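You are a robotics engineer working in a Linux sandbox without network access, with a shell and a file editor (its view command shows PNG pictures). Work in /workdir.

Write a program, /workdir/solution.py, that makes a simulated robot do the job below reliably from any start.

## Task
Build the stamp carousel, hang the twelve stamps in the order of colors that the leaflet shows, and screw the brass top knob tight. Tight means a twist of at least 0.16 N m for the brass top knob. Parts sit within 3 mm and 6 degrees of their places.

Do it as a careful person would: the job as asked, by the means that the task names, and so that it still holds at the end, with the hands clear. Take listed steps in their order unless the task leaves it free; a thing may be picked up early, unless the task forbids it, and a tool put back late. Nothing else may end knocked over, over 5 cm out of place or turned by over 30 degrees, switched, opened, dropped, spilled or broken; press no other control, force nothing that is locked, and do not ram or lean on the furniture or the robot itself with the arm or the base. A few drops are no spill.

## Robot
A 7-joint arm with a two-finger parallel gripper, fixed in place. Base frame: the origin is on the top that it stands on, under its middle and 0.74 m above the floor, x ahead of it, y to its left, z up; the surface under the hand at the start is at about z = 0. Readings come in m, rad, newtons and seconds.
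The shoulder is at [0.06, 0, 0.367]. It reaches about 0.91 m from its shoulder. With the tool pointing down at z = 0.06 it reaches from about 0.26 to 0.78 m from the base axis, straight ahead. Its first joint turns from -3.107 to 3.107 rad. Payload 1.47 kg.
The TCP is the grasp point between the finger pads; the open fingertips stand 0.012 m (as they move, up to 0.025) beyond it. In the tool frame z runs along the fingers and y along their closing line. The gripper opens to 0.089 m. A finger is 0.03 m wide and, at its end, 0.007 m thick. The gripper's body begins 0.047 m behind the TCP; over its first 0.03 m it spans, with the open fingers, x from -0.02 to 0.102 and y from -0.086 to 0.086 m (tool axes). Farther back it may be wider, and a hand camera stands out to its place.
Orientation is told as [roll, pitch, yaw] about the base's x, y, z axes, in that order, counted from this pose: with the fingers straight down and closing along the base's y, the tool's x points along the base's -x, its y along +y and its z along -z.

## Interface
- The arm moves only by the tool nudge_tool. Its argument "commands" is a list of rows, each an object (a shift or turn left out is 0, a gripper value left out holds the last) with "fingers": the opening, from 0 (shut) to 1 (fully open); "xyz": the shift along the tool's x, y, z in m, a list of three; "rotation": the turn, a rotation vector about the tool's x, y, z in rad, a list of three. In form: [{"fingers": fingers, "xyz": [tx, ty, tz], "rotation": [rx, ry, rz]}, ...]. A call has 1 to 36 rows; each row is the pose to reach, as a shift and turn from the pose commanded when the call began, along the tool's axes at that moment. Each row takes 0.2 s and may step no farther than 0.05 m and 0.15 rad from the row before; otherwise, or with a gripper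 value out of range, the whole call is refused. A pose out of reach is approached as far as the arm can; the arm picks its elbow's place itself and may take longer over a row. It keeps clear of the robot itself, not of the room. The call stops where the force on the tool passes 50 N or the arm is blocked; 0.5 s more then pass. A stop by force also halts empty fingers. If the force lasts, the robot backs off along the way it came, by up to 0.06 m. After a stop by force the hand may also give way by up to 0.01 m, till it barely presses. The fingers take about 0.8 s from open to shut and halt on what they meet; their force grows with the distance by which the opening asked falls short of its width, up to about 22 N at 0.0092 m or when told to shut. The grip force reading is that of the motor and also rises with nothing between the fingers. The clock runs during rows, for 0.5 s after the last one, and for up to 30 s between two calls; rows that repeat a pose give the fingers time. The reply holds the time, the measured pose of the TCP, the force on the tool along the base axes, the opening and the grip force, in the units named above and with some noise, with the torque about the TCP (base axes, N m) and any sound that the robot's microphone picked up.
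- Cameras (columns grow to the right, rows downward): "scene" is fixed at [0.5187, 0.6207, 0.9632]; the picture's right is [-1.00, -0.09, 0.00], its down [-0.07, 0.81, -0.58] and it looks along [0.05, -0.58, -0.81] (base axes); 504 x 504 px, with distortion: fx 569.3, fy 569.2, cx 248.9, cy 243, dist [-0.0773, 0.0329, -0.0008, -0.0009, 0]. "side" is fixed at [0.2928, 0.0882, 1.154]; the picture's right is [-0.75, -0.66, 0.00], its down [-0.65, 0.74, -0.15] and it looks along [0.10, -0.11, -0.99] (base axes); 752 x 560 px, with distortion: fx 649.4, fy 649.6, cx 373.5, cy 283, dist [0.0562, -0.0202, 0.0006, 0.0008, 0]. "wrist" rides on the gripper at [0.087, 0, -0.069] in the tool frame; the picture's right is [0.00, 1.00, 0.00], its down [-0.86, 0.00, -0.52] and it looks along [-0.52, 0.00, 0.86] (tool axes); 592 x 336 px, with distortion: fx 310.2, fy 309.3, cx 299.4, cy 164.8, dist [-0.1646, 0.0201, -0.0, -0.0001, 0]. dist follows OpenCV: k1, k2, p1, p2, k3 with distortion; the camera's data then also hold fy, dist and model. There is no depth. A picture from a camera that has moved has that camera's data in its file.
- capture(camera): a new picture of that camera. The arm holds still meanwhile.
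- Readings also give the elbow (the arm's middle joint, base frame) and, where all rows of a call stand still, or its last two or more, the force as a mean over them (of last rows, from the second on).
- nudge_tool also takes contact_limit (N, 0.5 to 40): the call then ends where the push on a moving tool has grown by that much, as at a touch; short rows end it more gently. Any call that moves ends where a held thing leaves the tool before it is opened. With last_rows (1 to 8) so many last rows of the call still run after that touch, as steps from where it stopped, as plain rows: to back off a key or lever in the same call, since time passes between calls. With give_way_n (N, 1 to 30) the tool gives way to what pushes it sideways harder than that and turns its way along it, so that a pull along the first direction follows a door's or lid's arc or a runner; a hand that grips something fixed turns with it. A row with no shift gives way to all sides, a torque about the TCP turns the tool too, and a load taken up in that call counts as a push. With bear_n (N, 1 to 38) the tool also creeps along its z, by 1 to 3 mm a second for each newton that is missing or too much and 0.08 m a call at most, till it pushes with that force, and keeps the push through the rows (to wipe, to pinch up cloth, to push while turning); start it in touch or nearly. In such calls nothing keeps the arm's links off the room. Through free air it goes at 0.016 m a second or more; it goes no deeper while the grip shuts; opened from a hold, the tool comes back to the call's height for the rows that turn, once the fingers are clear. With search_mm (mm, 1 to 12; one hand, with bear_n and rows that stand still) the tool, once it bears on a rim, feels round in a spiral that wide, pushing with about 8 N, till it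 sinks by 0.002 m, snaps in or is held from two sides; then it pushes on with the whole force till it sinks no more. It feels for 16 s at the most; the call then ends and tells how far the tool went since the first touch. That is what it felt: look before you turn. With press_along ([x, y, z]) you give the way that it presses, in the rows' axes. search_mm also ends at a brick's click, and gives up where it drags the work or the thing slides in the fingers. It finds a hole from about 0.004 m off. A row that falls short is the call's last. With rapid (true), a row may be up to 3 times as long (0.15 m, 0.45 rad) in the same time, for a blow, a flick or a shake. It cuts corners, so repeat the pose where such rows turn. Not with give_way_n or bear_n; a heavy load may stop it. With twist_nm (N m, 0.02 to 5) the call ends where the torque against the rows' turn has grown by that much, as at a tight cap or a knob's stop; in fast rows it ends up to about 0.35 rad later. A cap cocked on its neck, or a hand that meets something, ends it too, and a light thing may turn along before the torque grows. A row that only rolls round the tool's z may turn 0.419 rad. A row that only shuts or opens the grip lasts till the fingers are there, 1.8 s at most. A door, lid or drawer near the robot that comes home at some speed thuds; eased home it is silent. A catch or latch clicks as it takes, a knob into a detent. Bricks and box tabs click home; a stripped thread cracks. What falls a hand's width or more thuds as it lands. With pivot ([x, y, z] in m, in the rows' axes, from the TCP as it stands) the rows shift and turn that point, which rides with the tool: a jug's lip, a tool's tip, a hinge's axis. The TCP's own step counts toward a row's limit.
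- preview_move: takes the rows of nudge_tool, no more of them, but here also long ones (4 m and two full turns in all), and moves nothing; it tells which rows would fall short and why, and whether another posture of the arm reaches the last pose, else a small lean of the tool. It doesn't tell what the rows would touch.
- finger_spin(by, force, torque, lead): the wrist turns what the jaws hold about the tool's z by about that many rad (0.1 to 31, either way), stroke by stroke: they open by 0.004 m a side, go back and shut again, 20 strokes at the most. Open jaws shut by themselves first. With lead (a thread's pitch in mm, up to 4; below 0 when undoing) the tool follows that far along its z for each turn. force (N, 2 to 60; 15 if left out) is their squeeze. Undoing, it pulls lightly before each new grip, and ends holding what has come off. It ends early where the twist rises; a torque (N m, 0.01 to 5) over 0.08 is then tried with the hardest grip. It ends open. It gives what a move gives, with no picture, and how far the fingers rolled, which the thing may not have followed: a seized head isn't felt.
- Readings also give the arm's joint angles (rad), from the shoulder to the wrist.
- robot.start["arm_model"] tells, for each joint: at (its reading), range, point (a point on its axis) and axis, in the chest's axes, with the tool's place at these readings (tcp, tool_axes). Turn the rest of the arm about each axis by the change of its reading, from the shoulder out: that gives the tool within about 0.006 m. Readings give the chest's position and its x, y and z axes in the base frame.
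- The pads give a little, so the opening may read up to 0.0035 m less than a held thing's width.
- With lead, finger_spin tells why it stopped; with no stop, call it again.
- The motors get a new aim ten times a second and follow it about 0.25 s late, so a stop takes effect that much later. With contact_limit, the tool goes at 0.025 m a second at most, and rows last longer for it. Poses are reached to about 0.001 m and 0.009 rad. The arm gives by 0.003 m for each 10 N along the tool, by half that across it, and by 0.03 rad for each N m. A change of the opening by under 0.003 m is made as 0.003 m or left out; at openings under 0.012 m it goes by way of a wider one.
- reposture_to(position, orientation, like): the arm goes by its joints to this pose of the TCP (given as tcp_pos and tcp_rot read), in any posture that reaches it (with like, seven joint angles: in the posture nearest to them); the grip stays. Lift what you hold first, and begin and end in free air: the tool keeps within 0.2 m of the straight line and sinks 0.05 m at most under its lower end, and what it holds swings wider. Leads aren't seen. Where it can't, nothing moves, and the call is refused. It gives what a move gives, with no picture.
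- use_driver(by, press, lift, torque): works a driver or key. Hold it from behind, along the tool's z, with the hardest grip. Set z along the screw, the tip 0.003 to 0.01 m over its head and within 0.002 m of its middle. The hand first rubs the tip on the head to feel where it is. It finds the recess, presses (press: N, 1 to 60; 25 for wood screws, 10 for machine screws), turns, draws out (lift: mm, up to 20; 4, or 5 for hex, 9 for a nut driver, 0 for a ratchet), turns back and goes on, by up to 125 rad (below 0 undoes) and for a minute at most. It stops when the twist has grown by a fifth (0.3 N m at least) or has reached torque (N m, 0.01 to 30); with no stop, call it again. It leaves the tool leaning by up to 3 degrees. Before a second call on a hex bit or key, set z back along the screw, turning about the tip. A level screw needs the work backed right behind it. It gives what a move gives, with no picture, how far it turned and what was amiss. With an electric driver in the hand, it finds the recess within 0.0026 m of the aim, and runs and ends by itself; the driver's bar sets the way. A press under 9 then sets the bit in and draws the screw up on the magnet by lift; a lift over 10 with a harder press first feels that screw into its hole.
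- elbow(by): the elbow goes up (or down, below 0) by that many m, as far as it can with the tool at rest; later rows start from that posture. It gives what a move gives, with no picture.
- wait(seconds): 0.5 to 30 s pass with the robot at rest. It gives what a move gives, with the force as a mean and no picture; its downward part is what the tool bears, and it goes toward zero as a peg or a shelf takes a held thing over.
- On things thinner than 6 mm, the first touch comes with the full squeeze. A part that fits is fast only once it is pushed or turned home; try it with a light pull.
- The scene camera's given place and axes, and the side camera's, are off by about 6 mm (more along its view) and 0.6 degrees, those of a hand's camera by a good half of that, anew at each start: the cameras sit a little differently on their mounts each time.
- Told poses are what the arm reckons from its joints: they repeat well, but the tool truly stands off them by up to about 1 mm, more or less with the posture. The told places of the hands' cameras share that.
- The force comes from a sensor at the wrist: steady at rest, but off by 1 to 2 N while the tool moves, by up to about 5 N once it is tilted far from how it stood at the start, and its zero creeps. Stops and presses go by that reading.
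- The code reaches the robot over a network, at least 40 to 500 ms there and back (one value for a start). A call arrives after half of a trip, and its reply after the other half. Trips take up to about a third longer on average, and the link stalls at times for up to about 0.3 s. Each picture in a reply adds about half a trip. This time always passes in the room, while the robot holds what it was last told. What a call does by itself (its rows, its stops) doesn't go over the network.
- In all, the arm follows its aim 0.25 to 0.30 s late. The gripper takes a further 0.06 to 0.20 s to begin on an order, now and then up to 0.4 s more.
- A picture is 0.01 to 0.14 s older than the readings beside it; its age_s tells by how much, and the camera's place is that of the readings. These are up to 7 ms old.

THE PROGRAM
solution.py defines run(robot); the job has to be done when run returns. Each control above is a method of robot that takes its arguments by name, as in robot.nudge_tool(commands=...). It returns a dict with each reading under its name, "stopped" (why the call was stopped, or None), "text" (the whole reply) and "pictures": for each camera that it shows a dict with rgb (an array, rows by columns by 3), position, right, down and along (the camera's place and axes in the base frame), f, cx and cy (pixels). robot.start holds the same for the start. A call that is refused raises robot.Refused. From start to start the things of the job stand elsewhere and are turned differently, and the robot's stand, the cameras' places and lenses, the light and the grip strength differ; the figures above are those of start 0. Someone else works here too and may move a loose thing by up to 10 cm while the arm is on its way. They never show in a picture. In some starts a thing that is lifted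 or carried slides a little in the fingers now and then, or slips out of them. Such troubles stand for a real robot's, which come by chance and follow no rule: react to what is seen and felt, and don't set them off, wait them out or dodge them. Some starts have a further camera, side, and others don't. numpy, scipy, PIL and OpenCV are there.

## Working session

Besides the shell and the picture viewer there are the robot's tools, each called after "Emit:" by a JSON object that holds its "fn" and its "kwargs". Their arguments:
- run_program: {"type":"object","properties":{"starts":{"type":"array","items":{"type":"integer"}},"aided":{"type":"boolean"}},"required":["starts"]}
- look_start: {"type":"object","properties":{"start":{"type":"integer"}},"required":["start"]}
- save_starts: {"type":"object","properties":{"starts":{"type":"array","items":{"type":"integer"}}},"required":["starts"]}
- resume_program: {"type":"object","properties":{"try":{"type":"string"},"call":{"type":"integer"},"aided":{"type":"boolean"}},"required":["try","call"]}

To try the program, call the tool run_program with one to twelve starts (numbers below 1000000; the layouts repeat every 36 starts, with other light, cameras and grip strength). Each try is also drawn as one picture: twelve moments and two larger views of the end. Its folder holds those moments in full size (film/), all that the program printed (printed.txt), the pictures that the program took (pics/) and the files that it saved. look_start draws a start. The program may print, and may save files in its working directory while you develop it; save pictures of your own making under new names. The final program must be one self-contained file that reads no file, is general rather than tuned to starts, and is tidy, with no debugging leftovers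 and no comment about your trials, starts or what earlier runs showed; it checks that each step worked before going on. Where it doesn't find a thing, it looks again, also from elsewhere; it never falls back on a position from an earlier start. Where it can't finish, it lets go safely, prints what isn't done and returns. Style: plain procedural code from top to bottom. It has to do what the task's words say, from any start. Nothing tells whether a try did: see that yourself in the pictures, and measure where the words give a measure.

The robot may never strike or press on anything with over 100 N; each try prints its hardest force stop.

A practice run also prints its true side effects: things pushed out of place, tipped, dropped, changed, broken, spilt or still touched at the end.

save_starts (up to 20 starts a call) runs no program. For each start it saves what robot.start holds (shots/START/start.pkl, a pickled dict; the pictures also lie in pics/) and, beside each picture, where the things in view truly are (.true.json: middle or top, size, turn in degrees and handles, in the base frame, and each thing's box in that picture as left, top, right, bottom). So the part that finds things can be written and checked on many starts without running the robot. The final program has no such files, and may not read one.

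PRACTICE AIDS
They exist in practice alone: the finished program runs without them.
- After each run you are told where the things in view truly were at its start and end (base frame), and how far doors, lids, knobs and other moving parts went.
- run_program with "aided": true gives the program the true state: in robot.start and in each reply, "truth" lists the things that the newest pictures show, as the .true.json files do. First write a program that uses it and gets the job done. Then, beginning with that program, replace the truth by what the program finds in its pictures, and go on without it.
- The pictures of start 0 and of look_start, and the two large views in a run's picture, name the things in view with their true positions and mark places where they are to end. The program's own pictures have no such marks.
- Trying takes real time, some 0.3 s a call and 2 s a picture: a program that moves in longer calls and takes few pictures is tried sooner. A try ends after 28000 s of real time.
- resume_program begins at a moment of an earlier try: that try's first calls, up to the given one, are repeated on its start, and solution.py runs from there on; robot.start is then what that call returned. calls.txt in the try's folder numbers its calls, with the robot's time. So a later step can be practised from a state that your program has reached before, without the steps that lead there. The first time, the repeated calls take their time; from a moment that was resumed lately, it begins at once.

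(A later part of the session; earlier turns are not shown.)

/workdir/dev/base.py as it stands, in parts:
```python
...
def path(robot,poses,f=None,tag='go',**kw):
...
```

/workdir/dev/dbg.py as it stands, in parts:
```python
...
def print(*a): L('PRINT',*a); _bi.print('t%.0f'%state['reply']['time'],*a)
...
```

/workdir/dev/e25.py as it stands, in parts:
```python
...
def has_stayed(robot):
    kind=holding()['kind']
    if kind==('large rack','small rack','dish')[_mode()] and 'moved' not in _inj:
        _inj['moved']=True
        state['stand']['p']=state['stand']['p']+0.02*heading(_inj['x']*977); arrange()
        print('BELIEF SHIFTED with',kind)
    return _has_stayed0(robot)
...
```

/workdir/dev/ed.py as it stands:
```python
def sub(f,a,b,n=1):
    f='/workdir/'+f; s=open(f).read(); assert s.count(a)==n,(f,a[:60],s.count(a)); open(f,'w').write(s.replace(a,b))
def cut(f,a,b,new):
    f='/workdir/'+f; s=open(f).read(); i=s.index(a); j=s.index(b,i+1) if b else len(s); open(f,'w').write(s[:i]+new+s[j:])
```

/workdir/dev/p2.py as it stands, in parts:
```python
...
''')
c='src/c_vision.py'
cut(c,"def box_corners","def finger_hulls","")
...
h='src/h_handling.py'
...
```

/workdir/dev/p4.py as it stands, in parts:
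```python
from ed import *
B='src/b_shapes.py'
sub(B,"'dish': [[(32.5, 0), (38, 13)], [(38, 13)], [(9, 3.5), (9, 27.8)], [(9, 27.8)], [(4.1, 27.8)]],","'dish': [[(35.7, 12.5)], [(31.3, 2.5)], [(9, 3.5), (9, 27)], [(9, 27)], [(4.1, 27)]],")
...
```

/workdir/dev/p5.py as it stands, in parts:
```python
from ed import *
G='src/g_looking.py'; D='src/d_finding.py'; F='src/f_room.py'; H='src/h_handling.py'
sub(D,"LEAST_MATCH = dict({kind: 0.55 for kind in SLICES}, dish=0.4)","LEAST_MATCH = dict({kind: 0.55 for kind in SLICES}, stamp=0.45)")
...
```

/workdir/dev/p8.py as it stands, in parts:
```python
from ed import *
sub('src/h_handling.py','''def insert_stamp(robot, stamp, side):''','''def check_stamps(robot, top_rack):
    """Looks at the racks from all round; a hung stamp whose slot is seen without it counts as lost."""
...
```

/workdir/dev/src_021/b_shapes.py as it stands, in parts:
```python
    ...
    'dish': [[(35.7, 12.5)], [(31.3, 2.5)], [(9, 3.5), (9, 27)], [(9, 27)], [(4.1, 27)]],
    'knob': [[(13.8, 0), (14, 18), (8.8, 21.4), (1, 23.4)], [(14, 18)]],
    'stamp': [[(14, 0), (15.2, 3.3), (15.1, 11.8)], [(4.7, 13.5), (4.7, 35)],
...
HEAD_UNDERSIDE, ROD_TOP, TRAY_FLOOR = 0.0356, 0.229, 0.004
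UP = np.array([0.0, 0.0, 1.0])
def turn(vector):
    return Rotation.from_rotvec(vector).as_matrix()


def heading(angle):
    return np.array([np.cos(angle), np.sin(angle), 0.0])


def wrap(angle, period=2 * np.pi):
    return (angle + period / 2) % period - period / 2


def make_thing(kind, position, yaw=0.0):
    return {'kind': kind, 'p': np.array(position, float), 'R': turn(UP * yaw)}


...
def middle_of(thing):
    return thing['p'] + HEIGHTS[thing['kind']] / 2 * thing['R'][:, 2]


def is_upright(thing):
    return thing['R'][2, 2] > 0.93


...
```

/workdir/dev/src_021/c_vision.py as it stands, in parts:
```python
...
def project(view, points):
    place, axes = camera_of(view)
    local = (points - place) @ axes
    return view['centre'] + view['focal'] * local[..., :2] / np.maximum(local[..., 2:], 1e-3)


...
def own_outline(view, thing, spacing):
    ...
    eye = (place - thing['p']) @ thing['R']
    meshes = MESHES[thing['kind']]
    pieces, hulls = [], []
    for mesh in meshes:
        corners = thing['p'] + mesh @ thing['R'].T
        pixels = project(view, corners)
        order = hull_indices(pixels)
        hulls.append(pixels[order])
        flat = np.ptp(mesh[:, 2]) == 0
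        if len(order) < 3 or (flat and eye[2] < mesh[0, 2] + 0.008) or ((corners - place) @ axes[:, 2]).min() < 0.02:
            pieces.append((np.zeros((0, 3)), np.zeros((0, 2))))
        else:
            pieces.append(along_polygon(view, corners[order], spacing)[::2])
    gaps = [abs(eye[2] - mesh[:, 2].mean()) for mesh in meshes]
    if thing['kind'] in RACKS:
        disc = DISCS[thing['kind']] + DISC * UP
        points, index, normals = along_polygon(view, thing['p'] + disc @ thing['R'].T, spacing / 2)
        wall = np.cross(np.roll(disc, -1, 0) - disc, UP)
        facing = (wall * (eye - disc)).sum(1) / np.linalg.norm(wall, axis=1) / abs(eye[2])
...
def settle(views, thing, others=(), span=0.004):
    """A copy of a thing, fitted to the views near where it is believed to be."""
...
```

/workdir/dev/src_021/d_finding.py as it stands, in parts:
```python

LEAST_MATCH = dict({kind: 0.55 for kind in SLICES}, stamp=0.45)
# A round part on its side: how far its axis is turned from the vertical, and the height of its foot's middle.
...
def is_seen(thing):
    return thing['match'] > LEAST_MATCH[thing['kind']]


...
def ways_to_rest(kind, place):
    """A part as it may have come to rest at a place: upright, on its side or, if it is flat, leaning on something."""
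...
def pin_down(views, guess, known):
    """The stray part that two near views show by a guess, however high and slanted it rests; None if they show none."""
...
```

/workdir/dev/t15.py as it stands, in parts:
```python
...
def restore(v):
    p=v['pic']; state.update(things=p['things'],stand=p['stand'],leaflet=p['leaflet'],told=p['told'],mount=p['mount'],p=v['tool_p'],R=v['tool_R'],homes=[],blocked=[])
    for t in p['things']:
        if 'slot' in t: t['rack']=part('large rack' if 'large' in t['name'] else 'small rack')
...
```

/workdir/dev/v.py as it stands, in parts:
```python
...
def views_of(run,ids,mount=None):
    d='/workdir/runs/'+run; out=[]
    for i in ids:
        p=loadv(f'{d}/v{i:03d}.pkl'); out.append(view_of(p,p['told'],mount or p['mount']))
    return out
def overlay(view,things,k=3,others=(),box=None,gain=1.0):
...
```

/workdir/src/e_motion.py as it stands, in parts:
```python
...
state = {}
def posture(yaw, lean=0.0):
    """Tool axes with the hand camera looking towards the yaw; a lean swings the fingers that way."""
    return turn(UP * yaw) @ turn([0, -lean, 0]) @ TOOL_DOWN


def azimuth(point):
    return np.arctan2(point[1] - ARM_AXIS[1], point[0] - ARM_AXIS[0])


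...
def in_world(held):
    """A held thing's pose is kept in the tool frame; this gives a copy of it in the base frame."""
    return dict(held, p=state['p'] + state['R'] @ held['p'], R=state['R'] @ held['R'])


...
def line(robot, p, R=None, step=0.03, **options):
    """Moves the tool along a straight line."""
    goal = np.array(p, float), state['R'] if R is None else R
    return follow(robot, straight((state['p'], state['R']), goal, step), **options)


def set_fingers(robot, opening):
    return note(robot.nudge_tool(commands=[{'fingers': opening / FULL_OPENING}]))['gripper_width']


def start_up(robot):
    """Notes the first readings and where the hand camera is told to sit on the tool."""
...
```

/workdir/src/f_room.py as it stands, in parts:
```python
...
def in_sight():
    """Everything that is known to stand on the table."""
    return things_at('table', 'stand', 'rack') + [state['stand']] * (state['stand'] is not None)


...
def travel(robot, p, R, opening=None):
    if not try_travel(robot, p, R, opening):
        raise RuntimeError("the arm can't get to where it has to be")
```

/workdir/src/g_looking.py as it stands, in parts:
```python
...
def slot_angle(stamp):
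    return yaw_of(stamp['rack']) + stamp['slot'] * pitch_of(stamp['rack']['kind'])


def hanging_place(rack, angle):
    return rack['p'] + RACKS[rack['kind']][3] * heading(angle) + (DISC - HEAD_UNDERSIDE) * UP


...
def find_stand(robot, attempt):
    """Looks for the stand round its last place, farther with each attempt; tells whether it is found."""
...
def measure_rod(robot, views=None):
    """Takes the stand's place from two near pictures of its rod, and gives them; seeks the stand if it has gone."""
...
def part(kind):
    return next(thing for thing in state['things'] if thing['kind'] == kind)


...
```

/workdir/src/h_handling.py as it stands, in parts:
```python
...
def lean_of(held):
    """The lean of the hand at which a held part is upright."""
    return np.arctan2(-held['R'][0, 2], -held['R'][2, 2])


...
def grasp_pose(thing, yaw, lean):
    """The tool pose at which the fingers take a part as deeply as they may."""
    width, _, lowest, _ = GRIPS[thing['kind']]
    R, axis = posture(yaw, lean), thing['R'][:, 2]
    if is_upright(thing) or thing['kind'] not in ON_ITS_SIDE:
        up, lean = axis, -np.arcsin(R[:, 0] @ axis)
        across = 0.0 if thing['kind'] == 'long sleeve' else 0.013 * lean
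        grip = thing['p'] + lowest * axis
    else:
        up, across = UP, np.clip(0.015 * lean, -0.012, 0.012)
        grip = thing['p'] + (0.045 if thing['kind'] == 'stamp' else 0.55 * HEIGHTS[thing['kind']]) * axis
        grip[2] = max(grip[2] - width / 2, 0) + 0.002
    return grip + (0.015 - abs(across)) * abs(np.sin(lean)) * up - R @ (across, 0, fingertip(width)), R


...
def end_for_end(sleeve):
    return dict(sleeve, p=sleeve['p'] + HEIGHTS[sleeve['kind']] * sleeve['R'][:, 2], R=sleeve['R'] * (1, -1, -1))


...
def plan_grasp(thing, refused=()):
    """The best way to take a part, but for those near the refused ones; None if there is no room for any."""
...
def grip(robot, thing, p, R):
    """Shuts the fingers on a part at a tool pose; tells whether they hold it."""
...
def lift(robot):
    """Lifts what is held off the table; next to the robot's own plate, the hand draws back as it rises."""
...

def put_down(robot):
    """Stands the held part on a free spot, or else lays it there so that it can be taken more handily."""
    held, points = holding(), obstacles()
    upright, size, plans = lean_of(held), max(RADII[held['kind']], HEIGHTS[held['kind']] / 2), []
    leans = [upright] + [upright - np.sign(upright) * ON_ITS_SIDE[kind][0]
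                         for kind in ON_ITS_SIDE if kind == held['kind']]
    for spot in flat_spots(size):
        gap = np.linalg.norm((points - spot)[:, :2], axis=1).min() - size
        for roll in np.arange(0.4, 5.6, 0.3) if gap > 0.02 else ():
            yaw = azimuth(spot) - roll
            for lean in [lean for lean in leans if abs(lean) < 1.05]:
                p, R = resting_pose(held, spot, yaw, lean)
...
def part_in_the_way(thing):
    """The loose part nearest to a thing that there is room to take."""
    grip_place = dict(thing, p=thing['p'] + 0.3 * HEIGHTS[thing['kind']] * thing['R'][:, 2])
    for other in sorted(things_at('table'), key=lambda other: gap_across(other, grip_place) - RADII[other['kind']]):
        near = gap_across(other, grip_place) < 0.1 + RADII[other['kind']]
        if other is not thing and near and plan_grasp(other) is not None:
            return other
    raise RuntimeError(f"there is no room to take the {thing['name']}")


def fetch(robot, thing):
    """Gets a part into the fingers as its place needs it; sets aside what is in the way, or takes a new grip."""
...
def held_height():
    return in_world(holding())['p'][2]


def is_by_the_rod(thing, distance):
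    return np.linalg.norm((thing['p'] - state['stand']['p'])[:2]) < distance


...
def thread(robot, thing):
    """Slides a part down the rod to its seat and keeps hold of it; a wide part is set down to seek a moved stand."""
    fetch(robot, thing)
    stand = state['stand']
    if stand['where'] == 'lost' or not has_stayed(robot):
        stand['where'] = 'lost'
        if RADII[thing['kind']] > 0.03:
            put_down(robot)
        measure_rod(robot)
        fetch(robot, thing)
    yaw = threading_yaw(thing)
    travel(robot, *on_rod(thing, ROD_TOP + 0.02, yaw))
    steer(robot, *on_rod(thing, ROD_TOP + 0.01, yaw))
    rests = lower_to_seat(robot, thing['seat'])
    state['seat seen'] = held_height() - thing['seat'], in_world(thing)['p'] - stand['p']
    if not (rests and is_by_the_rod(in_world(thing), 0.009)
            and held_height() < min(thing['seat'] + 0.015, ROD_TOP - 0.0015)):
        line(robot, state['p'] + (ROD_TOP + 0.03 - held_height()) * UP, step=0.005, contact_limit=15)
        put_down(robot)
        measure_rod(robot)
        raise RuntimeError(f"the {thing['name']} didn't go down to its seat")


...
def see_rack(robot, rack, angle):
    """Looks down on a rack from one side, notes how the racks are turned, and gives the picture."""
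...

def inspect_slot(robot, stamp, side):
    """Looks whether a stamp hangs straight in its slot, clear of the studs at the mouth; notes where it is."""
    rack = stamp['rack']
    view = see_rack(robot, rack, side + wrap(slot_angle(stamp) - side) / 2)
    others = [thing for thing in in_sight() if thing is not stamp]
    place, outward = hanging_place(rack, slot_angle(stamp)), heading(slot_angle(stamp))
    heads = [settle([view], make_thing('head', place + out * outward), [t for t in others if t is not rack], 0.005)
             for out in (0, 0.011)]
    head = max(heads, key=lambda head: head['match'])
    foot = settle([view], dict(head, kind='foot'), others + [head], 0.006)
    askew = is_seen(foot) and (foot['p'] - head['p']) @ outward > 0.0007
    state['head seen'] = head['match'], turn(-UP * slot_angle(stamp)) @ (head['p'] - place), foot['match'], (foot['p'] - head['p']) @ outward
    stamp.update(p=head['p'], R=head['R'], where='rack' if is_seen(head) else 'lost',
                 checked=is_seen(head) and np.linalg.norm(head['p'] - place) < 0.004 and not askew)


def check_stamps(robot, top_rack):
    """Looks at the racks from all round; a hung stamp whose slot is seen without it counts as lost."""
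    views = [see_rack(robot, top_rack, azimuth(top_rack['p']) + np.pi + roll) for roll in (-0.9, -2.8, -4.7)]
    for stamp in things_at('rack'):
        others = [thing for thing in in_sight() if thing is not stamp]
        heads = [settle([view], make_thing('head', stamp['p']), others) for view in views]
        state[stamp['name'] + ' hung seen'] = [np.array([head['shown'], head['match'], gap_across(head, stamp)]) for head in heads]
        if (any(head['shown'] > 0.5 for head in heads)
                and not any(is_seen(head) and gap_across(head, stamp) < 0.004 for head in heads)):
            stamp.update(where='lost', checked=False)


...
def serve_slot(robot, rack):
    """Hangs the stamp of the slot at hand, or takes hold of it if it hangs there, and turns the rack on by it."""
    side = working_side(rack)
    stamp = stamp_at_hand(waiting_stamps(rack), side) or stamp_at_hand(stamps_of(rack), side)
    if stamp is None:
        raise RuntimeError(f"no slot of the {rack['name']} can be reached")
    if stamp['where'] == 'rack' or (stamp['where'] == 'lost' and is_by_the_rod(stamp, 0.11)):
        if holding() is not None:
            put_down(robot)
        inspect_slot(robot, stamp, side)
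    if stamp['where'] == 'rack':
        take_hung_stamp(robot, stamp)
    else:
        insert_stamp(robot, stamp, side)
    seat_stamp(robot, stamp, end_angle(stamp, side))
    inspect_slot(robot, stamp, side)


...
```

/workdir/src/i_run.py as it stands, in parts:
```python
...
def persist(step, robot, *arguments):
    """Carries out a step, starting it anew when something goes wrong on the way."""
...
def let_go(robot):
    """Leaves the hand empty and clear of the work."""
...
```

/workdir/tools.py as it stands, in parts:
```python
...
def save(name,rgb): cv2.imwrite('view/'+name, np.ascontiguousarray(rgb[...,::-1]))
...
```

```bash
cd /workdir && cp -r src dev/src_025 && cd dev && python - <<'E'
from ed import *
sub('src/d_finding.py',"stamp=0.45)","stamp=0.45, head=0.45)")
cut('src/h_handling.py',"def inspect_slot(","def check_stamps(",'''def inspect_slot(robot, stamp, side):
    """Looks whether a stamp hangs straight in its slot, clear of the studs at the mouth; notes where it is."""
    rack, others = stamp['rack'], [thing for thing in in_sight() if thing is not stamp]
    for aside in (0, 0.6):
        view = see_rack(robot, rack, side + wrap(slot_angle(stamp) - side) / 2 - aside)
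        place, outward = hanging_place(rack, slot_angle(stamp)), heading(slot_angle(stamp))
        heads = [settle([view], make_thing('head', place + out * outward), [t for t in others if t is not rack], 0.005)
                 for out in (0, 0.011)]
        head = max(heads, key=lambda head: head['match'])
        foot = settle([view], dict(head, kind='foot'), others + [head], 0.006)
        askew = is_seen(foot) and (foot['p'] - head['p']) @ outward > 0.0007
        state['head seen'] = head['match'], turn(-UP * slot_angle(stamp)) @ (head['p'] - place), foot['match'], (foot['p'] - head['p']) @ outward
        if is_seen(head):
            in_place = np.linalg.norm(head['p'] - place) < 0.004
            stamp.update(p=head['p'], R=head['R'], where='rack', checked=in_place and not askew)
            return
    stamp.update(where='lost', checked=False)


''')
sub('src/h_handling.py',"""    if stamp['where'] == 'rack' or (stamp['where'] == 'lost' and is_by_the_rod(stamp, 0.11)):
""","""    has_hung = 'checked' in stamp
    if stamp['where'] == 'rack' or (stamp['where'] == 'lost' and (has_hung or is_by_the_rod(stamp, 0.11))):
""")
sub('src/h_handling.py',"""            return other
    raise RuntimeError(f"there is no room to take""","""            return other
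    thing['where'] = 'lost'
    raise RuntimeError(f"there is no room to take""")
sub('src/h_handling.py',"""    if stand['where'] == 'lost' or not has_stayed(robot):
        stand['where'] = 'lost'
""","""    if stand['where'] == 'lost' or not has_stayed(robot):
        find_stand(robot, 0)
""")
sub('src/b_shapes.py',"[(14, 18)]],","[(14, 18)], [(13.8, 0)], [(4.1, 0)]],")
sub('src/c_vision.py',"""        flat = np.ptp(mesh[:, 2]) == 0
        if len(order) < 3 or (flat and eye[2] < mesh[0, 2] + 0.008) or ((corners - place) @ axes[:, 2]).min() < 0.02:
""","""        faces_away = np.ptp(mesh[:, 2]) == 0 and (eye[2] - mesh[0, 2]) * (1 if mesh[0, 2] > 0 else -1) < 0.008
        if len(order) < 3 or faces_away or ((corners - place) @ axes[:, 2]).min() < 0.02:
""")
E
cd /workdir; W=220 bash dev/lg.sh 025_start23 'hunt knob' 3 70 1; cat dev/lg.sh
```

```text
>> thread knob@[0.6035 0.3237 0.1504]
>>> fetch knob@[0.6035 0.3237 0.1504]
>>>> pick knob@[0.6035 0.3237 0.1504]
>>>>> hunt knob@[0.6035 0.3237 0.1504]
 [379] nudge4 t894 [0.6092, 0.4005, 0.2335] [0.0, -0.06, -1.69] F [0.2, 0.2, 0.1] w 0.0888 q [0.6, 0.9, 0.0, 0.9, -0.1, 1.3, -0.8]
 [380] picture v087 wrist 
 [381] nudge10 t898 [0.5397, 0.3668, 0.2347] [0.0, -0.05, -0.56] F [0.4, -0.4, -0.3] w 0.0888 q [0.4, 0.5, 0.3, 1.6, -0.2, 1.0, -1.8]
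 [382] picture v088 wrist 
 [383] nudge6 t902 [0.5104, 0.2599, 0.1324] [0.0, -0.56, -0.73] F [0.9, 1.0, -0.3] w 0.0888 q [0.7, 0.5, -0.0, 2.1, -0.9, 0.7, -1.0]
 [384] picture v089 wrist 
 [385] nudge14 t906 [0.5909, 0.2209, 0.1619] [0.0, -0.05, -2.13] F [0.3, -0.1, -0.5] w 0.0888 q [0.4, 0.6, -0.0, 1.7, -0.0, 0.9, -0.6]
 [386] picture v090 wrist 
<<<<< hunt 1 stray seen: knob@[0.5789 0.2001 0.0037] 0.9080 knob@[0.5789 0.2011 0.0237] 0.8074 [ 0.002 0.0019 -1. ]
>>>>> plan_grasp knob@[0.5789 0.2011 0.0237]
<<<<< plan_grasp {'cost': 17.425, 'yaw': -2.03, 'lean': 0.55, 'opening': 0.04, 'room': 0.023}
 [387] nudge6 t912 [0.5989, 0.2418, 0.0948] [-0.0, -0.55, -2.03] F [0.3, 0.4, 0.3] w 0.0404 q [0.6, 1.2, -0.1, 0.9, -0.2, 1.5, -0.5]
 [388] picture v091 wrist 
 [389] nudge17 t917 [0.5838, 0.2098, 0.0391] [-0.0, -0.55, -2.03] F [0.1, 0.5, 0.9] w 0.0404 q [0.6, 1.1, -0.1, 1.1, -0.2, 1.3, -0.5] stopped in row 17: touch
 [390] nudge1 t918 [0.5838, 0.2099, 0.039] [-0.0, -0.55, -2.03] F [0.2, 0.5, 0.3] w 0.0404 q [0.6, 1.1, -0.1, 1.1, -0.2, 1.3, -0.5]
 [391] nudge2 t919 [0.5972, 0.2382, 0.0906] [-0.0, -0.55, -2.03] F [0.4, 0.6, -0.1] w 0.0404 q [0.6, 1.2, -0.1, 0.9, -0.2, 1.5, -0.5]
>>>>> hunt knob@[0.5786 0.1997 0.0236]
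 [392] nudge6 t921 [0.6159, 0.2611, 0.2337] [0.0, -0.06, -2.13] F [0.3, -0.3, 0.0] w 0.0888 q [0.4, 0.6, 0.0, 1.5, -0.1, 1.1, -0.5]
 [393] picture v092 wrist 
 [394] nudge13 t925 [0.4834, 0.285, 0.2101] [0.0, -0.3, -0.74] F [0.7, 0.3, 0.1] w 0.0888 q [0.5, 0.3, 0.2, 2.1, -0.5, 0.8, -1.4]
 [395] picture v093 wrist 
 [396] nudge5 t929 [0.5115, 0.26, 0.1324] [-0.0, -0.56, -0.73] F [1.0, 0.7, 0.1] w 0.0888 q [0.6, 0.5, 0.1, 2.1, -0.9, 0.7, -1.0]
 [397] picture v094 wrist 
 [398] nudge13 t933 [0.5921, 0.2201, 0.1615] [0.0, -0.05, -2.13] F [0.1, 0.1, 0.1] w 0.0888 q [0.3, 0.6, 0.1, 1.7, -0.1, 0.9, -0.6]
 [399] picture v095 wrist 
<<<<< hunt part seen: 0.6592 [-0.0011 0.0004 0.0008] 1 stray seen: knob@[0.5801 0.1999 0.0038] 0.8312 knob@[0.579 0.2006 0.0052] 0.8132 [0.011 0.0004 0.9999]
>>>>> plan_grasp knob@[0.579 0.2006 0.0052]
<<<<< plan_grasp {'cost': 0.954, 'yaw': -2.331, 'lean': 0.3, 'opening': 0.046, 'room': 0.028}
 [400] nudge5 t939 [0.5963, 0.2188, 0.109] [0.0, -0.31, -2.33] F [0.1, -0.1, -0.1] w 0.046 q [0.4, 0.9, -0.0, 1.4, -0.1, 1.2, -0.3]
 [401] picture v096 wrist 
 [402] nudge17 t944 [0.5814, 0.2034, 0.0371] [-0.0, -0.3, -2.33] F [-0.1, 0.0, 0.2] w 0.046 q [0.4, 0.9, -0.0, 1.5, -0.1, 1.0, -0.3]
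 [403] nudge1 t946 [0.5814, 0.2034, 0.0372] [-0.0, -0.3, -2.33] F [0.2, -0.1, 0.3] w 0.0281 q [0.4, 0.9, -0.0, 1.5, -0.1, 1.0, -0.3]
>>>>> lift
 [404] nudge6 t948 [0.5819, 0.2034, 0.1019] [-0.0, -0.3, -2.33] F [0.0, -0.1, -1.1] w 0.0281 q [0.4, 0.8, 0.0, 1.5, -0.1, 1.1, -0.3]
<<<<< lift part seen: 0.8043 [-0.0003 -0.0001 0.0001]
<<<< pick True
>>> has_stayed
 [405] nudge13 t952 [0.4514, 0.2241, 0.2431] [-0.0, -0.56, -1.13] F [0.7, 0.9, -0.7] w 0.0281 q [0.6, 0.2, 0.2, 2.1, -0.6, 1.1, -0.9]
 [406] picture v097 wrist 
<<< has_stayed True -1.4 stand seen: 0.6929 [ 0.0008 -0.0008 0. ]
 [407] nudge8 t955 [0.4997, 0.1205, 0.2808] [0.01, -0.29, -1.15] F [0.3, 0.4, -0.9] w 0.0281 q [0.4, -0.0, 0.0, 2.2, -0.4, 1.0, -1.4]
 [408] nudge2 t956 [0.501, 0.1211, 0.2711] [-0.01, -0.28, -1.13] F [0.4, 0.3, -0.8] w 0.0281 q [0.4, 0.0, 0.0, 2.2, -0.4, 0.9, -1.4]
>>> lower_to_seat 0.2235
 [409] nudge7 t958 [0.5003, 0.1213, 0.2658] [-0.01, -0.28, -1.13] F [0.3, 0.4, 0.4] w 0.0281 q [0.4, 0.0, 0.0, 2.2, -0.4, 0.9, -1.4] stopped in row 4: touch
 [410] nudge25 t964 [0.5014, 0.1218, 0.2655] [-0.01, -0.28, -1.13] F [-2.0, -0.5, 5.9] w 0.0281 q [0.4, 0.0, 0.0, 2.2, -0.4, 0.9, -1.4]
 [411] wait0 t965 [0.5015, 0.1218, 0.2655] [-0.01, -0.28, -1.13] F [-2.0, -0.7, 5.6] w 0.0281 q [0.4, 0.0, 0.0, 2.2, -0.4, 0.9, -1.4]
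 [412] nudge1 t966 [0.5014, 0.1218, 0.2655] [-0.0, -0.28, -1.13] F [0.8, 0.2, 3.4] w 0.0281 q [0.4, 0.0, 0.0, 2.2, -0.4, 0.9, -1.4]
 [413] nudge5 t967 [0.5005, 0.1218, 0.2658] [0.0, -0.28, -1.14] F [0.5, 0.7, 0.3] w 0.0276 q [0.4, 0.0, 0.0, 2.2, -0.4, 0.9, -1.4] stopped in row 3: touch
 [414] nudge1 t985 [0.5007, 0.1231, 0.2652] [-0.0, -0.29, -1.16] F [-2.1, -0.6, 6.2] w 0.0276 q [0.4, 0.0, 0.0, 2.2, -0.4, 0.9, -1.4] the tool went since the first touch: [0.0001, 0.0016, -0.0003]
<<< lower_to_seat True
 [415] nudge7 t987 [0.4998, 0.1228, 0.2877] [-0.0, -0.28, -1.14] F [0.4, 0.3, -0.8] w 0.0276 q [0.4, -0.0, 0.0, 2.2, -0.3, 1.0, -1.4]
>>> put_down
 [416] nudge14 t991 [0.397, 0.2955, 0.0605] [0.0, -0.29, -0.88] F [0.3, 0.3, -0.7] w 0.0276 q [0.7, 0.5, 0.1, 2.2, -0.7, 0.5, -0.8]
 [417] nudge12 t993 [0.3973, 0.2966, 0.0363] [-0.0, -0.29, -0.88] F [-0.2, 0.2, 0.7] w 0.0276 q [0.7, 0.6, 0.1, 2.2, -0.8, 0.5, -0.8] stopped in row 9: touch
>>>> release table
 [418] nudge1 t995 [0.3966, 0.2967, 0.0364] [-0.0, -0.29, -0.88] F [0.3, 0.4, 0.2] w 0.0389 q [0.7, 0.6, 0.1, 2.2, -0.8, 0.5, -0.8]
 [419] nudge6 t997 [0.3863, 0.3098, 0.0942] [0.0, -0.29, -0.88] F [0.7, 0.4, 0.2] w 0.0389 q [0.7, 0.4, 0.2, 2.2, -0.7, 0.6, -0.9]
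<<<< release seat seen: 0.0097 [0.0002 0.0019 0.2332]
>>> measure_rod
 [420] nudge9 t999 [0.4887, 0.1309, 0.3068] [0.0, -0.05, -0.84] F [-0.1, -0.2, 0.1] w 0.0888 q [0.2, -0.1, 0.1, 2.2, -0.0, 1.0, -2.0]
 [421] picture v098 wrist 
 [422] nudge12 t1003 [0.513, 0.1337, 0.3071] [0.0, -0.06, -2.24] F [-0.3, -0.3, 0.0] w 0.0888 q [0.2, 0.1, 0.1, 2.0, -0.0, 1.1, -0.6]
 [423] picture v099 wrist 
<<< measure_rod rod seen: 0.7595 0.8311 [-0.0001 -0.0001 0. ] [0.5019 0.1179 0. ]
PRINT Trying again: the knob didn't go down to its seat.
> screw_on knob@[0.3995 0.2938 0. ]
>> thread knob@[0.3995 0.2938 0. ]
>>> fetch knob@[0.3995 0.2938 0. ]
>>>> pick knob@[0.3995 0.2938 0. ]
>>>>> plan_grasp knob@[0.3995 0.2938 0. ]
#!/bin/bash
# lg.sh run pattern before after [nth]
f=/workdir/runs/$1/log.txt; n=$(grep -n -- "$2" $f | sed -n "${5:-1}p" | cut -d: -f1)
sed -n "$((n>$3 ? n-$3 : 1)),$((n+$4))p" $f | sed -e "s/the commanded pose is now the measured one//; s/stamp for slot /st/g; s/ of the \(.\)[a-z]* rack/\1/g; s/  */ /g" | cut -c1-${W:-230}
```

```bash
cd /workdir/dev && cat > t50.py <<'E'
import os; os.chdir('/workdir')
import sys; sys.path.insert(0,'/workdir/dev')
from t15 import *
ims=[]
for ids in ((89,90),(94,95)):
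    vs=views_of('025_start23',ids); restore(vs[0])
    known=[t for t in in_sight() if t['kind']!='knob']
    g=make_thing('knob',[0.579,0.2005,0.004])
    f=pin_down(vs,g,known); print(ids,'pin',f['p'],f['R'][:,2],f['match'],f['shown'])
    for way in ways_to_rest('knob',g['p']):
        s=settle(vs,way,known,0.006); print('   ',s['p'],s['R'][:,2],round(s['match'],3))
    for v in vs:
        c=project(v,middle_of(f)).astype(int); box=(c[0]-30,c[1]-30,c[0]+30,c[1]+30)
        ims.append(np.vstack([overlay(v,[],5,box=box),overlay(v,[f],5,box=box)]))
from PIL import Image
Image.fromarray(np.hstack(ims)).save('view/a.png')
E
python t50.py
```

```text
(89, 90) pin [0.579  0.2012 0.0236] [ 0.001  -0.0038 -1.    ] 0.84880453 1.0
    [0.5787 0.2005 0.004 ] [0. 0. 1.] 0.58
    [0.5686 0.2004 0.0175] [ 0.9468  0.3219 -0.0061] 0.378
    [0.579  0.2021 0.0252] [-0.0087 -0.0023 -1.    ] 0.748
(94, 95) pin [0.5792 0.2006 0.0233] [-0.0024 -0.0052 -1.    ] 0.8196196 1.0
    [0.579 0.2   0.004] [0. 0. 1.] 0.675
    [0.5684 0.2003 0.0175] [ 0.9495  0.3139 -0.003 ] 0.346
    [0.5801 0.2025 0.0269] [-0.0062 -0.0066 -1.    ] 0.501
```

View /workdir/view/a.png

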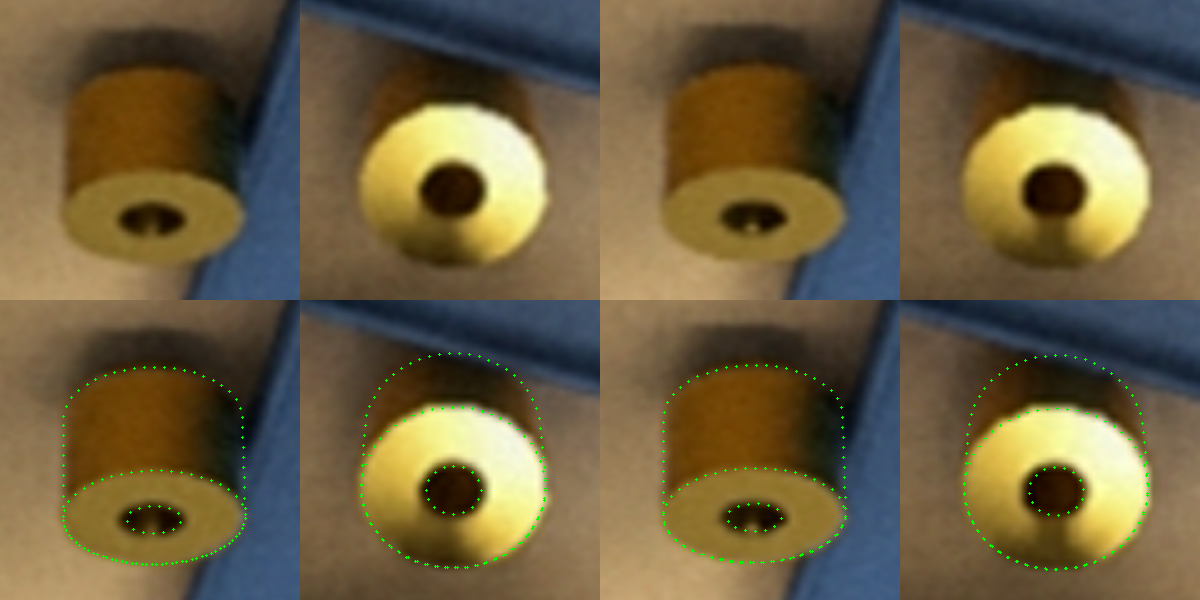

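```bash
cd /workdir/dev && python - <<'E'
from ed import *
sub('src/b_shapes.py',"[(13.8, 0)], [(4.1, 0)]],","[(13.8, 0)], [(4.6, 0)]],")
sub('src/h_handling.py',"grip[2] = max(grip[2] - width / 2, 0) + 0.002","grip[2] = max(grip[2] - width / 2 * np.linalg.norm(axis[:2]), 0) + 0.002")
sub('src/h_handling.py',"""        put_down(robot)
        measure_rod(robot)
        raise RuntimeError(f"the {thing['name']} didn't go down to its seat")""","""        put_down(robot)
        measure_rod(robot)
        thing['where'] = 'lost'
        raise RuntimeError(f"the {thing['name']} didn't go down to its seat")""")
E
python t50.py
cat > e26.py <<'E'

# ---- experiment: the knob alone, stood on its head or dropped, then set on the bare rod
import random as _random
_CAP=300
_MORE=['fetch','part_in_the_way']
def _stand_on_head(robot,k):
    fetch(robot,k); k.update(end_for_end(k))
    for _ in range(4):
        put_down(robot)
        if is_upright(k): break
        plan=plan_grasp(k); travel(robot,*plan['poses'][-1],plan['opening'])
        if not grip(robot,k,*grasp_pose(k,plan['yaw'],plan['lean'])): break
        lift(robot)
def _off(robot):
    line(robot,state['p']+(ROD_TOP+0.03-held_height())*UP,step=0.005,contact_limit=15)
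def run(robot):
    start_up(robot); persist(get_ready,robot)
    k=part('knob'); k['seat']=0.2235; rnd=_random.Random(int(state['stand']['p'][0]*1e3))
    for n in range(4):
        try:
            if n<2:
                _stand_on_head(robot,k); print('ON HEAD',k['p'],k['R'][:,2]); k['where']='lost' if n==0 else 'table'
            else:
                fetch(robot,k); home=[h for h in state['homes'] if h['kind']=='knob'][0]
                p=home['p']+0.04*heading(rnd.random()*6.3)+rnd.uniform(0.1,0.22)*UP
                travel(robot,p,posture(azimuth(p)-1.5,rnd.uniform(-0.3,0.5))); print('DROP',p)
                set_fingers(robot,0.04); k.update(in_world(k),where='lost')
            persist(thread,robot,k); print('THREADED',n,held_height(),lean_of(k)); _off(robot)
        except Exception as e: print('FAILED',n,e); let_go(robot)
    let_go(robot)
E
cd .. && ./mk.sh dev/e26.py
```

```text
(89, 90) pin [0.5789 0.2012 0.0237] [ 0.0011 -0.0033 -1.    ] 0.868868 1.0
    [0.5787 0.2005 0.004 ] [0. 0. 1.] 0.58
    [0.5687 0.2005 0.0175] [ 0.9504  0.3111 -0.0057] 0.368
    [0.579  0.202  0.0251] [-0.0076 -0.0025 -1.    ] 0.744
(94, 95) pin [0.5791 0.2006 0.0233] [-0.0015 -0.0036 -1.    ] 0.8237422 1.0
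    [0.579 0.2   0.004] [0. 0. 1.] 0.675
    [0.5684 0.2003 0.0175] [ 0.948   0.3181 -0.0038] 0.341
    [0.58   0.2024 0.0267] [-0.0058 -0.0062 -1.    ] 0.527
2011 solution.py
```

Emit:
{"fn": "run_program", "kwargs": {"starts": [23,2,8,13,30,35], "aided": true}}

```text
start 23: the program ran to its end; ended at 313 s after 114 calls; force stops 0; side effects: none; picture: runs/026_start23/film.png
truly, at the start (base frame, m): carousel stand middle [0.503, 0.117, 0.115], turned -138.0 degrees; long sleeve middle [0.274, 0.009, 0.029], turned -135.0 degrees; large stamp rack middle [0.78, 0.312, 0.014], turned -139.0 degrees; red stamp middle [0.267, -0.173, 0.032], turned -135.0 degrees; orange stamp middle [0.355, -0.173, 0.032], turned -135.0 degrees; yellow stamp middle [0.311, -0.041, 0.032], turned -135.0 degrees; green stamp middle [0.399, -0.041, 0.032], turned -135.0 degrees; teal stamp middle [0.223, -0.129, 0.032], turned -135.0 degrees; blue stamp middle [0.443, -0.085, 0.032], turned -135.0 degrees; purple stamp middle [0.311, -0.129, 0.032], turned -135.0 degrees; pink stamp middle [0.311, -0.216, 0.032], turned -135.0 degrees; long sleeve middle [0.217, -0.047, 0.029], turned -135.0 degrees; small stamp rack middle [0.592, 0.311, 0.014], turned -139.0 degrees; black stamp middle [0.399, -0.129, 0.032], turned -135.0 degrees; white stamp middle [0.267, -0.085, 0.032], turned -135.0 degrees; brown stamp middle [0.355, -0.085, 0.032], turned -135.0 degrees
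truly, at the end (base frame, m): carousel stand middle [0.503, 0.117, 0.115], turned -138.0 degrees; long sleeve middle [0.274, 0.009, 0.029], turned -135.0 degrees; large stamp rack middle [0.78, 0.312, 0.014], turned -139.0 degrees; red stamp middle [0.267, -0.173, 0.032], turned -135.0 degrees; orange stamp middle [0.355, -0.173, 0.032], turned -135.0 degrees; yellow stamp middle [0.311, -0.041, 0.032], turned -135.0 degrees; green stamp middle [0.399, -0.041, 0.032], turned -135.0 degrees; teal stamp middle [0.223, -0.129, 0.032], turned -135.0 degrees; blue stamp middle [0.443, -0.085, 0.032], turned -135.0 degrees; purple stamp middle [0.311, -0.129, 0.032], turned -135.0 degrees; pink stamp middle [0.311, -0.216, 0.032], turned -135.0 degrees; long sleeve middle [0.217, -0.047, 0.029], turned -135.0 degrees; small stamp rack middle [0.592, 0.311, 0.014], turned -139.0 degrees; black stamp middle [0.399, -0.129, 0.032], turned -135.0 degrees; white stamp middle [0.267, -0.085, 0.032], turned -135.0 degrees; brown stamp middle [0.355, -0.085, 0.032], turned -135.0 degrees
t154 FAILED 0 the knob slipped out of the fingers
t190 FAILED 1 there is no room to put the knob down
t190 While letting go: there is no room to put the knob down.
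t246 FAILED 2 the arm can't get to where it has to be
t290 FAILED 3 the arm can't get to where it has to be

start 2: the program ran to its end; ended at 312 s after 116 calls; force stops 0; side effects: none; picture: runs/026_start2/film.png
truly, at the start (base frame, m): carousel stand middle [0.314, -0.335, 0.115], turned -174.0 degrees; long sleeve middle [0.1, -0.237, 0.029], turned -180.0 degrees; large stamp rack middle [0.675, -0.392, 0.014], turned -180.0 degrees; red stamp middle [-0.033, -0.361, 0.032], turned -180.0 degrees; orange stamp middle [0.029, -0.423, 0.032], turned -180.0 degrees; yellow stamp middle [0.091, -0.299, 0.032], turned -180.0 degrees; green stamp middle [0.153, -0.361, 0.032], turned -180.0 degrees; teal stamp middle [-0.033, -0.299, 0.032], turned -180.0 degrees; blue stamp middle [0.153, -0.423, 0.032], turned -180.0 degrees; purple stamp middle [0.029, -0.361, 0.032], turned -180.0 degrees; pink stamp middle [-0.033, -0.423, 0.032], turned -180.0 degrees; long sleeve middle [0.02, -0.237, 0.029], turned -180.0 degrees; small stamp rack middle [0.532, -0.27, 0.014], turned -180.0 degrees; black stamp middle [0.091, -0.423, 0.032], turned -180.0 degrees; white stamp middle [0.029, -0.299, 0.032], turned -180.0 degrees; brown stamp middle [0.091, -0.361, 0.032], turned -180.0 degrees
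truly, at the end (base frame, m): carousel stand middle [0.313, -0.334, 0.115], turned -174.0 degrees; long sleeve middle [0.1, -0.237, 0.029], turned -180.0 degrees; large stamp rack middle [0.675, -0.392, 0.014], turned -180.0 degrees; red stamp middle [-0.033, -0.361, 0.032], turned -180.0 degrees; orange stamp middle [0.029, -0.423, 0.032], turned -180.0 degrees; yellow stamp middle [0.091, -0.299, 0.032], turned -180.0 degrees; green stamp middle [0.153, -0.361, 0.032], turned -180.0 degrees; teal stamp middle [-0.033, -0.299, 0.032], turned -180.0 degrees; blue stamp middle [0.153, -0.423, 0.032], turned -180.0 degrees; purple stamp middle [0.029, -0.361, 0.032], turned -180.0 degrees; pink stamp middle [-0.033, -0.423, 0.032], turned -180.0 degrees; long sleeve middle [0.02, -0.237, 0.029], turned -180.0 degrees; small stamp rack middle [0.532, -0.27, 0.014], turned -180.0 degrees; black stamp middle [0.091, -0.423, 0.032], turned -180.0 degrees; white stamp middle [0.029, -0.299, 0.032], turned -180.0 degrees; brown stamp middle [0.091, -0.361, 0.032], turned -180.0 degrees
t115 FAILED 0 there is no room to put the knob down
t115 While letting go: there is no room to put the knob down.
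t156 FAILED 1 there is no room to put the knob down
t156 While letting go: there is no room to put the knob down.
t200 DROP [ 0.7375 -0.2099  0.1174]
t242 THREADED 2 0.22167236211974178 -0.1547480063245415
t249 DROP [ 0.697  -0.2768  0.1321]
t250 ['heard: thud']
t284 THREADED 3 0.22280411191192617 -0.10300020454645553

start 8: the program ran to its end; ended at 331 s after 128 calls; force stops 0; side effects: none; picture: runs/026_start8/film.png
truly, at the start (base frame, m): carousel stand middle [0.4, 0.026, 0.115], turned -153.0 degrees; long sleeve middle [0.203, -0.062, 0.029], turned -135.0 degrees; large stamp rack middle [0.675, 0.251, 0.014], turned -130.0 degrees; red stamp middle [0.197, -0.243, 0.032], turned -135.0 degrees; orange stamp middle [0.284, -0.243, 0.032], turned -135.0 degrees; yellow stamp middle [0.24, -0.112, 0.032], turned -135.0 degrees; green stamp middle [0.328, -0.112, 0.032], turned -135.0 degrees; teal stamp middle [0.153, -0.199, 0.032], turned -135.0 degrees; blue stamp middle [0.372, -0.156, 0.032], turned -135.0 degrees; purple stamp middle [0.24, -0.199, 0.032], turned -135.0 degrees; pink stamp middle [0.24, -0.287, 0.032], turned -135.0 degrees; long sleeve middle [0.146, -0.118, 0.029], turned -135.0 degrees; small stamp rack middle [0.49, 0.22, 0.014], turned -130.0 degrees; black stamp middle [0.328, -0.199, 0.032], turned -135.0 degrees; white stamp middle [0.197, -0.156, 0.032], turned -135.0 degrees; brown stamp middle [0.284, -0.156, 0.032], turned -135.0 degrees
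truly, at the end (base frame, m): carousel stand middle [0.4, 0.026, 0.115], turned -153.0 degrees; long sleeve middle [0.203, -0.062, 0.029], turned -135.0 degrees; large stamp rack middle [0.675, 0.25, 0.014], turned -130.0 degrees; red stamp middle [0.197, -0.243, 0.032], turned -135.0 degrees; orange stamp middle [0.284, -0.243, 0.032], turned -135.0 degrees; yellow stamp middle [0.24, -0.112, 0.032], turned -135.0 degrees; green stamp middle [0.328, -0.112, 0.032], turned -135.0 degrees; teal stamp middle [0.153, -0.199, 0.032], turned -135.0 degrees; blue stamp middle [0.372, -0.156, 0.032], turned -135.0 degrees; purple stamp middle [0.24, -0.199, 0.032], turned -135.0 degrees; pink stamp middle [0.24, -0.287, 0.032], turned -135.0 degrees; long sleeve middle [0.146, -0.118, 0.029], turned -135.0 degrees; small stamp rack middle [0.49, 0.22, 0.014], turned -130.0 degrees; black stamp middle [0.328, -0.199, 0.032], turned -135.0 degrees; white stamp middle [0.197, -0.156, 0.032], turned -135.0 degrees; brown stamp middle [0.284, -0.156, 0.032], turned -135.0 degrees
t113 FAILED 0 there is no room to put the knob down
t113 While letting go: there is no room to put the knob down.
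t156 FAILED 1 there is no room to put the knob down
t156 While letting go: there is no room to put the knob down.
t200 DROP [0.5818 0.4188 0.1345]
t201 ['heard: thud']
t237 THREADED 2 0.2232200963567944 -0.0
t244 DROP [0.5597 0.365  0.1975]
t245 ['heard: thud']
t308 THREADED 3 0.22287825616984125 0.00200000900000975

start 13: the program ran to its end; ended at 319 s after 99 calls; force stops 0; side effects: none; picture: runs/026_start13/film.png
truly, at the start (base frame, m): carousel stand middle [0.544, 0.06, 0.115], turned -141.0 degrees; long sleeve middle [0.309, -0.026, 0.029], turned -135.0 degrees; large stamp rack middle [0.825, 0.262, 0.014], turned -133.0 degrees; red stamp middle [0.303, -0.208, 0.032], turned -135.0 degrees; orange stamp middle [0.39, -0.208, 0.032], turned -135.0 degrees; yellow stamp middle [0.346, -0.076, 0.032], turned -135.0 degrees; green stamp middle [0.434, -0.076, 0.032], turned -135.0 degrees; teal stamp middle [0.259, -0.164, 0.032], turned -135.0 degrees; blue stamp middle [0.478, -0.12, 0.032], turned -135.0 degrees; purple stamp middle [0.346, -0.164, 0.032], turned -135.0 degrees; pink stamp middle [0.346, -0.252, 0.032], turned -135.0 degrees; long sleeve middle [0.252, -0.083, 0.029], turned -135.0 degrees; small stamp rack middle [0.638, 0.24, 0.014], turned -133.0 degrees; black stamp middle [0.434, -0.164, 0.032], turned -135.0 degrees; white stamp middle [0.303, -0.12, 0.032], turned -135.0 degrees; brown stamp middle [0.39, -0.12, 0.032], turned -135.0 degrees
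truly, at the end (base frame, m): carousel stand middle [0.544, 0.06, 0.115], turned -141.0 degrees; long sleeve middle [0.309, -0.026, 0.029], turned -135.0 degrees; large stamp rack middle [0.825, 0.262, 0.014], turned -133.0 degrees; red stamp middle [0.303, -0.208, 0.032], turned -135.0 degrees; orange stamp middle [0.39, -0.208, 0.032], turned -135.0 degrees; yellow stamp middle [0.346, -0.076, 0.032], turned -135.0 degrees; green stamp middle [0.434, -0.076, 0.032], turned -135.0 degrees; teal stamp middle [0.259, -0.164, 0.032], turned -135.0 degrees; blue stamp middle [0.478, -0.12, 0.032], turned -135.0 degrees; purple stamp middle [0.346, -0.164, 0.032], turned -135.0 degrees; pink stamp middle [0.346, -0.252, 0.032], turned -135.0 degrees; long sleeve middle [0.252, -0.083, 0.029], turned -135.0 degrees; small stamp rack middle [0.638, 0.24, 0.014], turned -133.0 degrees; black stamp middle [0.434, -0.164, 0.032], turned -135.0 degrees; white stamp middle [0.303, -0.12, 0.032], turned -135.0 degrees; brown stamp middle [0.39, -0.12, 0.032], turned -135.0 degrees
t116 FAILED 0 there is no room to put the knob down
t116 While letting go: there is no room to put the knob down.
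t170 FAILED 1 there is no room to put the knob down
t170 While letting go: there is no room to put the knob down.
t239 FAILED 2 the arm can't get to where it has to be
t295 FAILED 3 the arm can't get to where it has to be

start 30: the program ran to its end; ended at 298 s after 104 calls; force stops 0; side effects: none; picture: runs/026_start30/film.png
truly, at the start (base frame, m): carousel stand middle [0.397, -0.361, 0.115], turned 168.0 degrees; long sleeve middle [0.2, -0.237, 0.029], turned -180.0 degrees; large stamp rack middle [0.75, -0.393, 0.014], turned 161.0 degrees; red stamp middle [0.067, -0.361, 0.032], turned -180.0 degrees; orange stamp middle [0.129, -0.423, 0.032], turned -180.0 degrees; yellow stamp middle [0.191, -0.299, 0.032], turned -180.0 degrees; green stamp middle [0.253, -0.361, 0.032], turned -180.0 degrees; teal stamp middle [0.067, -0.299, 0.032], turned -180.0 degrees; blue stamp middle [0.253, -0.423, 0.032], turned -180.0 degrees; purple stamp middle [0.129, -0.361, 0.032], turned -180.0 degrees; pink stamp middle [0.067, -0.423, 0.032], turned -180.0 degrees; long sleeve middle [0.12, -0.237, 0.029], turned -180.0 degrees; small stamp rack middle [0.656, -0.23, 0.014], turned 161.0 degrees; black stamp middle [0.191, -0.423, 0.032], turned -180.0 degrees; white stamp middle [0.129, -0.299, 0.032], turned -180.0 degrees; brown stamp middle [0.191, -0.361, 0.032], turned -180.0 degrees
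truly, at the end (base frame, m): carousel stand middle [0.397, -0.361, 0.115], turned 168.0 degrees; long sleeve middle [0.2, -0.237, 0.029], turned -180.0 degrees; large stamp rack middle [0.75, -0.393, 0.014], turned 161.0 degrees; red stamp middle [0.067, -0.361, 0.032], turned -180.0 degrees; orange stamp middle [0.129, -0.423, 0.032], turned -180.0 degrees; yellow stamp middle [0.191, -0.299, 0.032], turned -180.0 degrees; green stamp middle [0.253, -0.361, 0.032], turned -180.0 degrees; teal stamp middle [0.067, -0.299, 0.032], turned -180.0 degrees; blue stamp middle [0.253, -0.423, 0.032], turned -180.0 degrees; purple stamp middle [0.129, -0.361, 0.032], turned -180.0 degrees; pink stamp middle [0.067, -0.423, 0.032], turned -180.0 degrees; long sleeve middle [0.12, -0.237, 0.029], turned -180.0 degrees; small stamp rack middle [0.656, -0.23, 0.014], turned 161.0 degrees; black stamp middle [0.191, -0.423, 0.032], turned -180.0 degrees; white stamp middle [0.129, -0.299, 0.032], turned -180.0 degrees; brown stamp middle [0.191, -0.361, 0.032], turned -180.0 degrees
t112 FAILED 0 there is no room to put the knob down
t112 While letting go: there is no room to put the knob down.
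t161 FAILED 1 there is no room to put the knob down
t161 While letting go: there is no room to put the knob down.
t222 FAILED 2 the arm can't get to where it has to be
t276 FAILED 3 the arm can't get to where it has to be

start 35: the program ran to its end; ended at 313 s after 108 calls; force stops 0; side effects: none; picture: runs/026_start35/film.png
truly, at the start (base frame, m): carousel stand middle [0.429, 0.0, 0.115], turned -128.0 degrees; long sleeve middle [0.203, -0.062, 0.029], turned -135.0 degrees; large stamp rack middle [0.666, 0.24, 0.014], turned -133.0 degrees; red stamp middle [0.197, -0.243, 0.032], turned -135.0 degrees; orange stamp middle [0.284, -0.243, 0.032], turned -135.0 degrees; yellow stamp middle [0.24, -0.112, 0.032], turned -135.0 degrees; green stamp middle [0.328, -0.112, 0.032], turned -135.0 degrees; teal stamp middle [0.153, -0.199, 0.032], turned -135.0 degrees; blue stamp middle [0.372, -0.156, 0.032], turned -135.0 degrees; purple stamp middle [0.24, -0.199, 0.032], turned -135.0 degrees; pink stamp middle [0.24, -0.287, 0.032], turned -135.0 degrees; long sleeve middle [0.146, -0.118, 0.029], turned -135.0 degrees; small stamp rack middle [0.479, 0.217, 0.014], turned -133.0 degrees; black stamp middle [0.328, -0.199, 0.032], turned -135.0 degrees; white stamp middle [0.197, -0.156, 0.032], turned -135.0 degrees; brown stamp middle [0.284, -0.156, 0.032], turned -135.0 degrees
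truly, at the end (base frame, m): carousel stand middle [0.429, 0.0, 0.115], turned -128.0 degrees; long sleeve middle [0.203, -0.062, 0.029], turned -135.0 degrees; large stamp rack middle [0.666, 0.24, 0.014], turned -133.0 degrees; red stamp middle [0.197, -0.243, 0.032], turned -135.0 degrees; orange stamp middle [0.284, -0.243, 0.032], turned -135.0 degrees; yellow stamp middle [0.24, -0.112, 0.032], turned -135.0 degrees; green stamp middle [0.328, -0.112, 0.032], turned -135.0 degrees; teal stamp middle [0.153, -0.199, 0.032], turned -135.0 degrees; blue stamp middle [0.372, -0.156, 0.032], turned -135.0 degrees; purple stamp middle [0.24, -0.199, 0.032], turned -135.0 degrees; pink stamp middle [0.24, -0.287, 0.032], turned -135.0 degrees; long sleeve middle [0.146, -0.118, 0.029], turned -135.0 degrees; small stamp rack middle [0.479, 0.217, 0.014], turned -133.0 degrees; black stamp middle [0.328, -0.199, 0.032], turned -135.0 degrees; white stamp middle [0.197, -0.156, 0.032], turned -135.0 degrees; brown stamp middle [0.284, -0.156, 0.032], turned -135.0 degrees
t116 FAILED 0 there is no room to put the knob down
t116 While letting go: there is no room to put the knob down.
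t161 FAILED 1 there is no room to put the knob down
t161 While letting go: there is no room to put the knob down.
t208 DROP [0.591  0.4162 0.1102]
t238 Trying again: there is no room to put the knob down.
t238 Trying again: there is no room to put the knob down.
t238 Trying again: there is no room to put the knob down.
t238 Trying again: there is no room to put the knob down.
t238 Trying again: there is no room to put the knob down.
t238 FAILED 2 there is no room to put the knob down
t238 While letting go: there is no room to put the knob down.
t292 FAILED 3 there is no room to put the knob down
t292 While letting go: there is no room to put the knob down.
```

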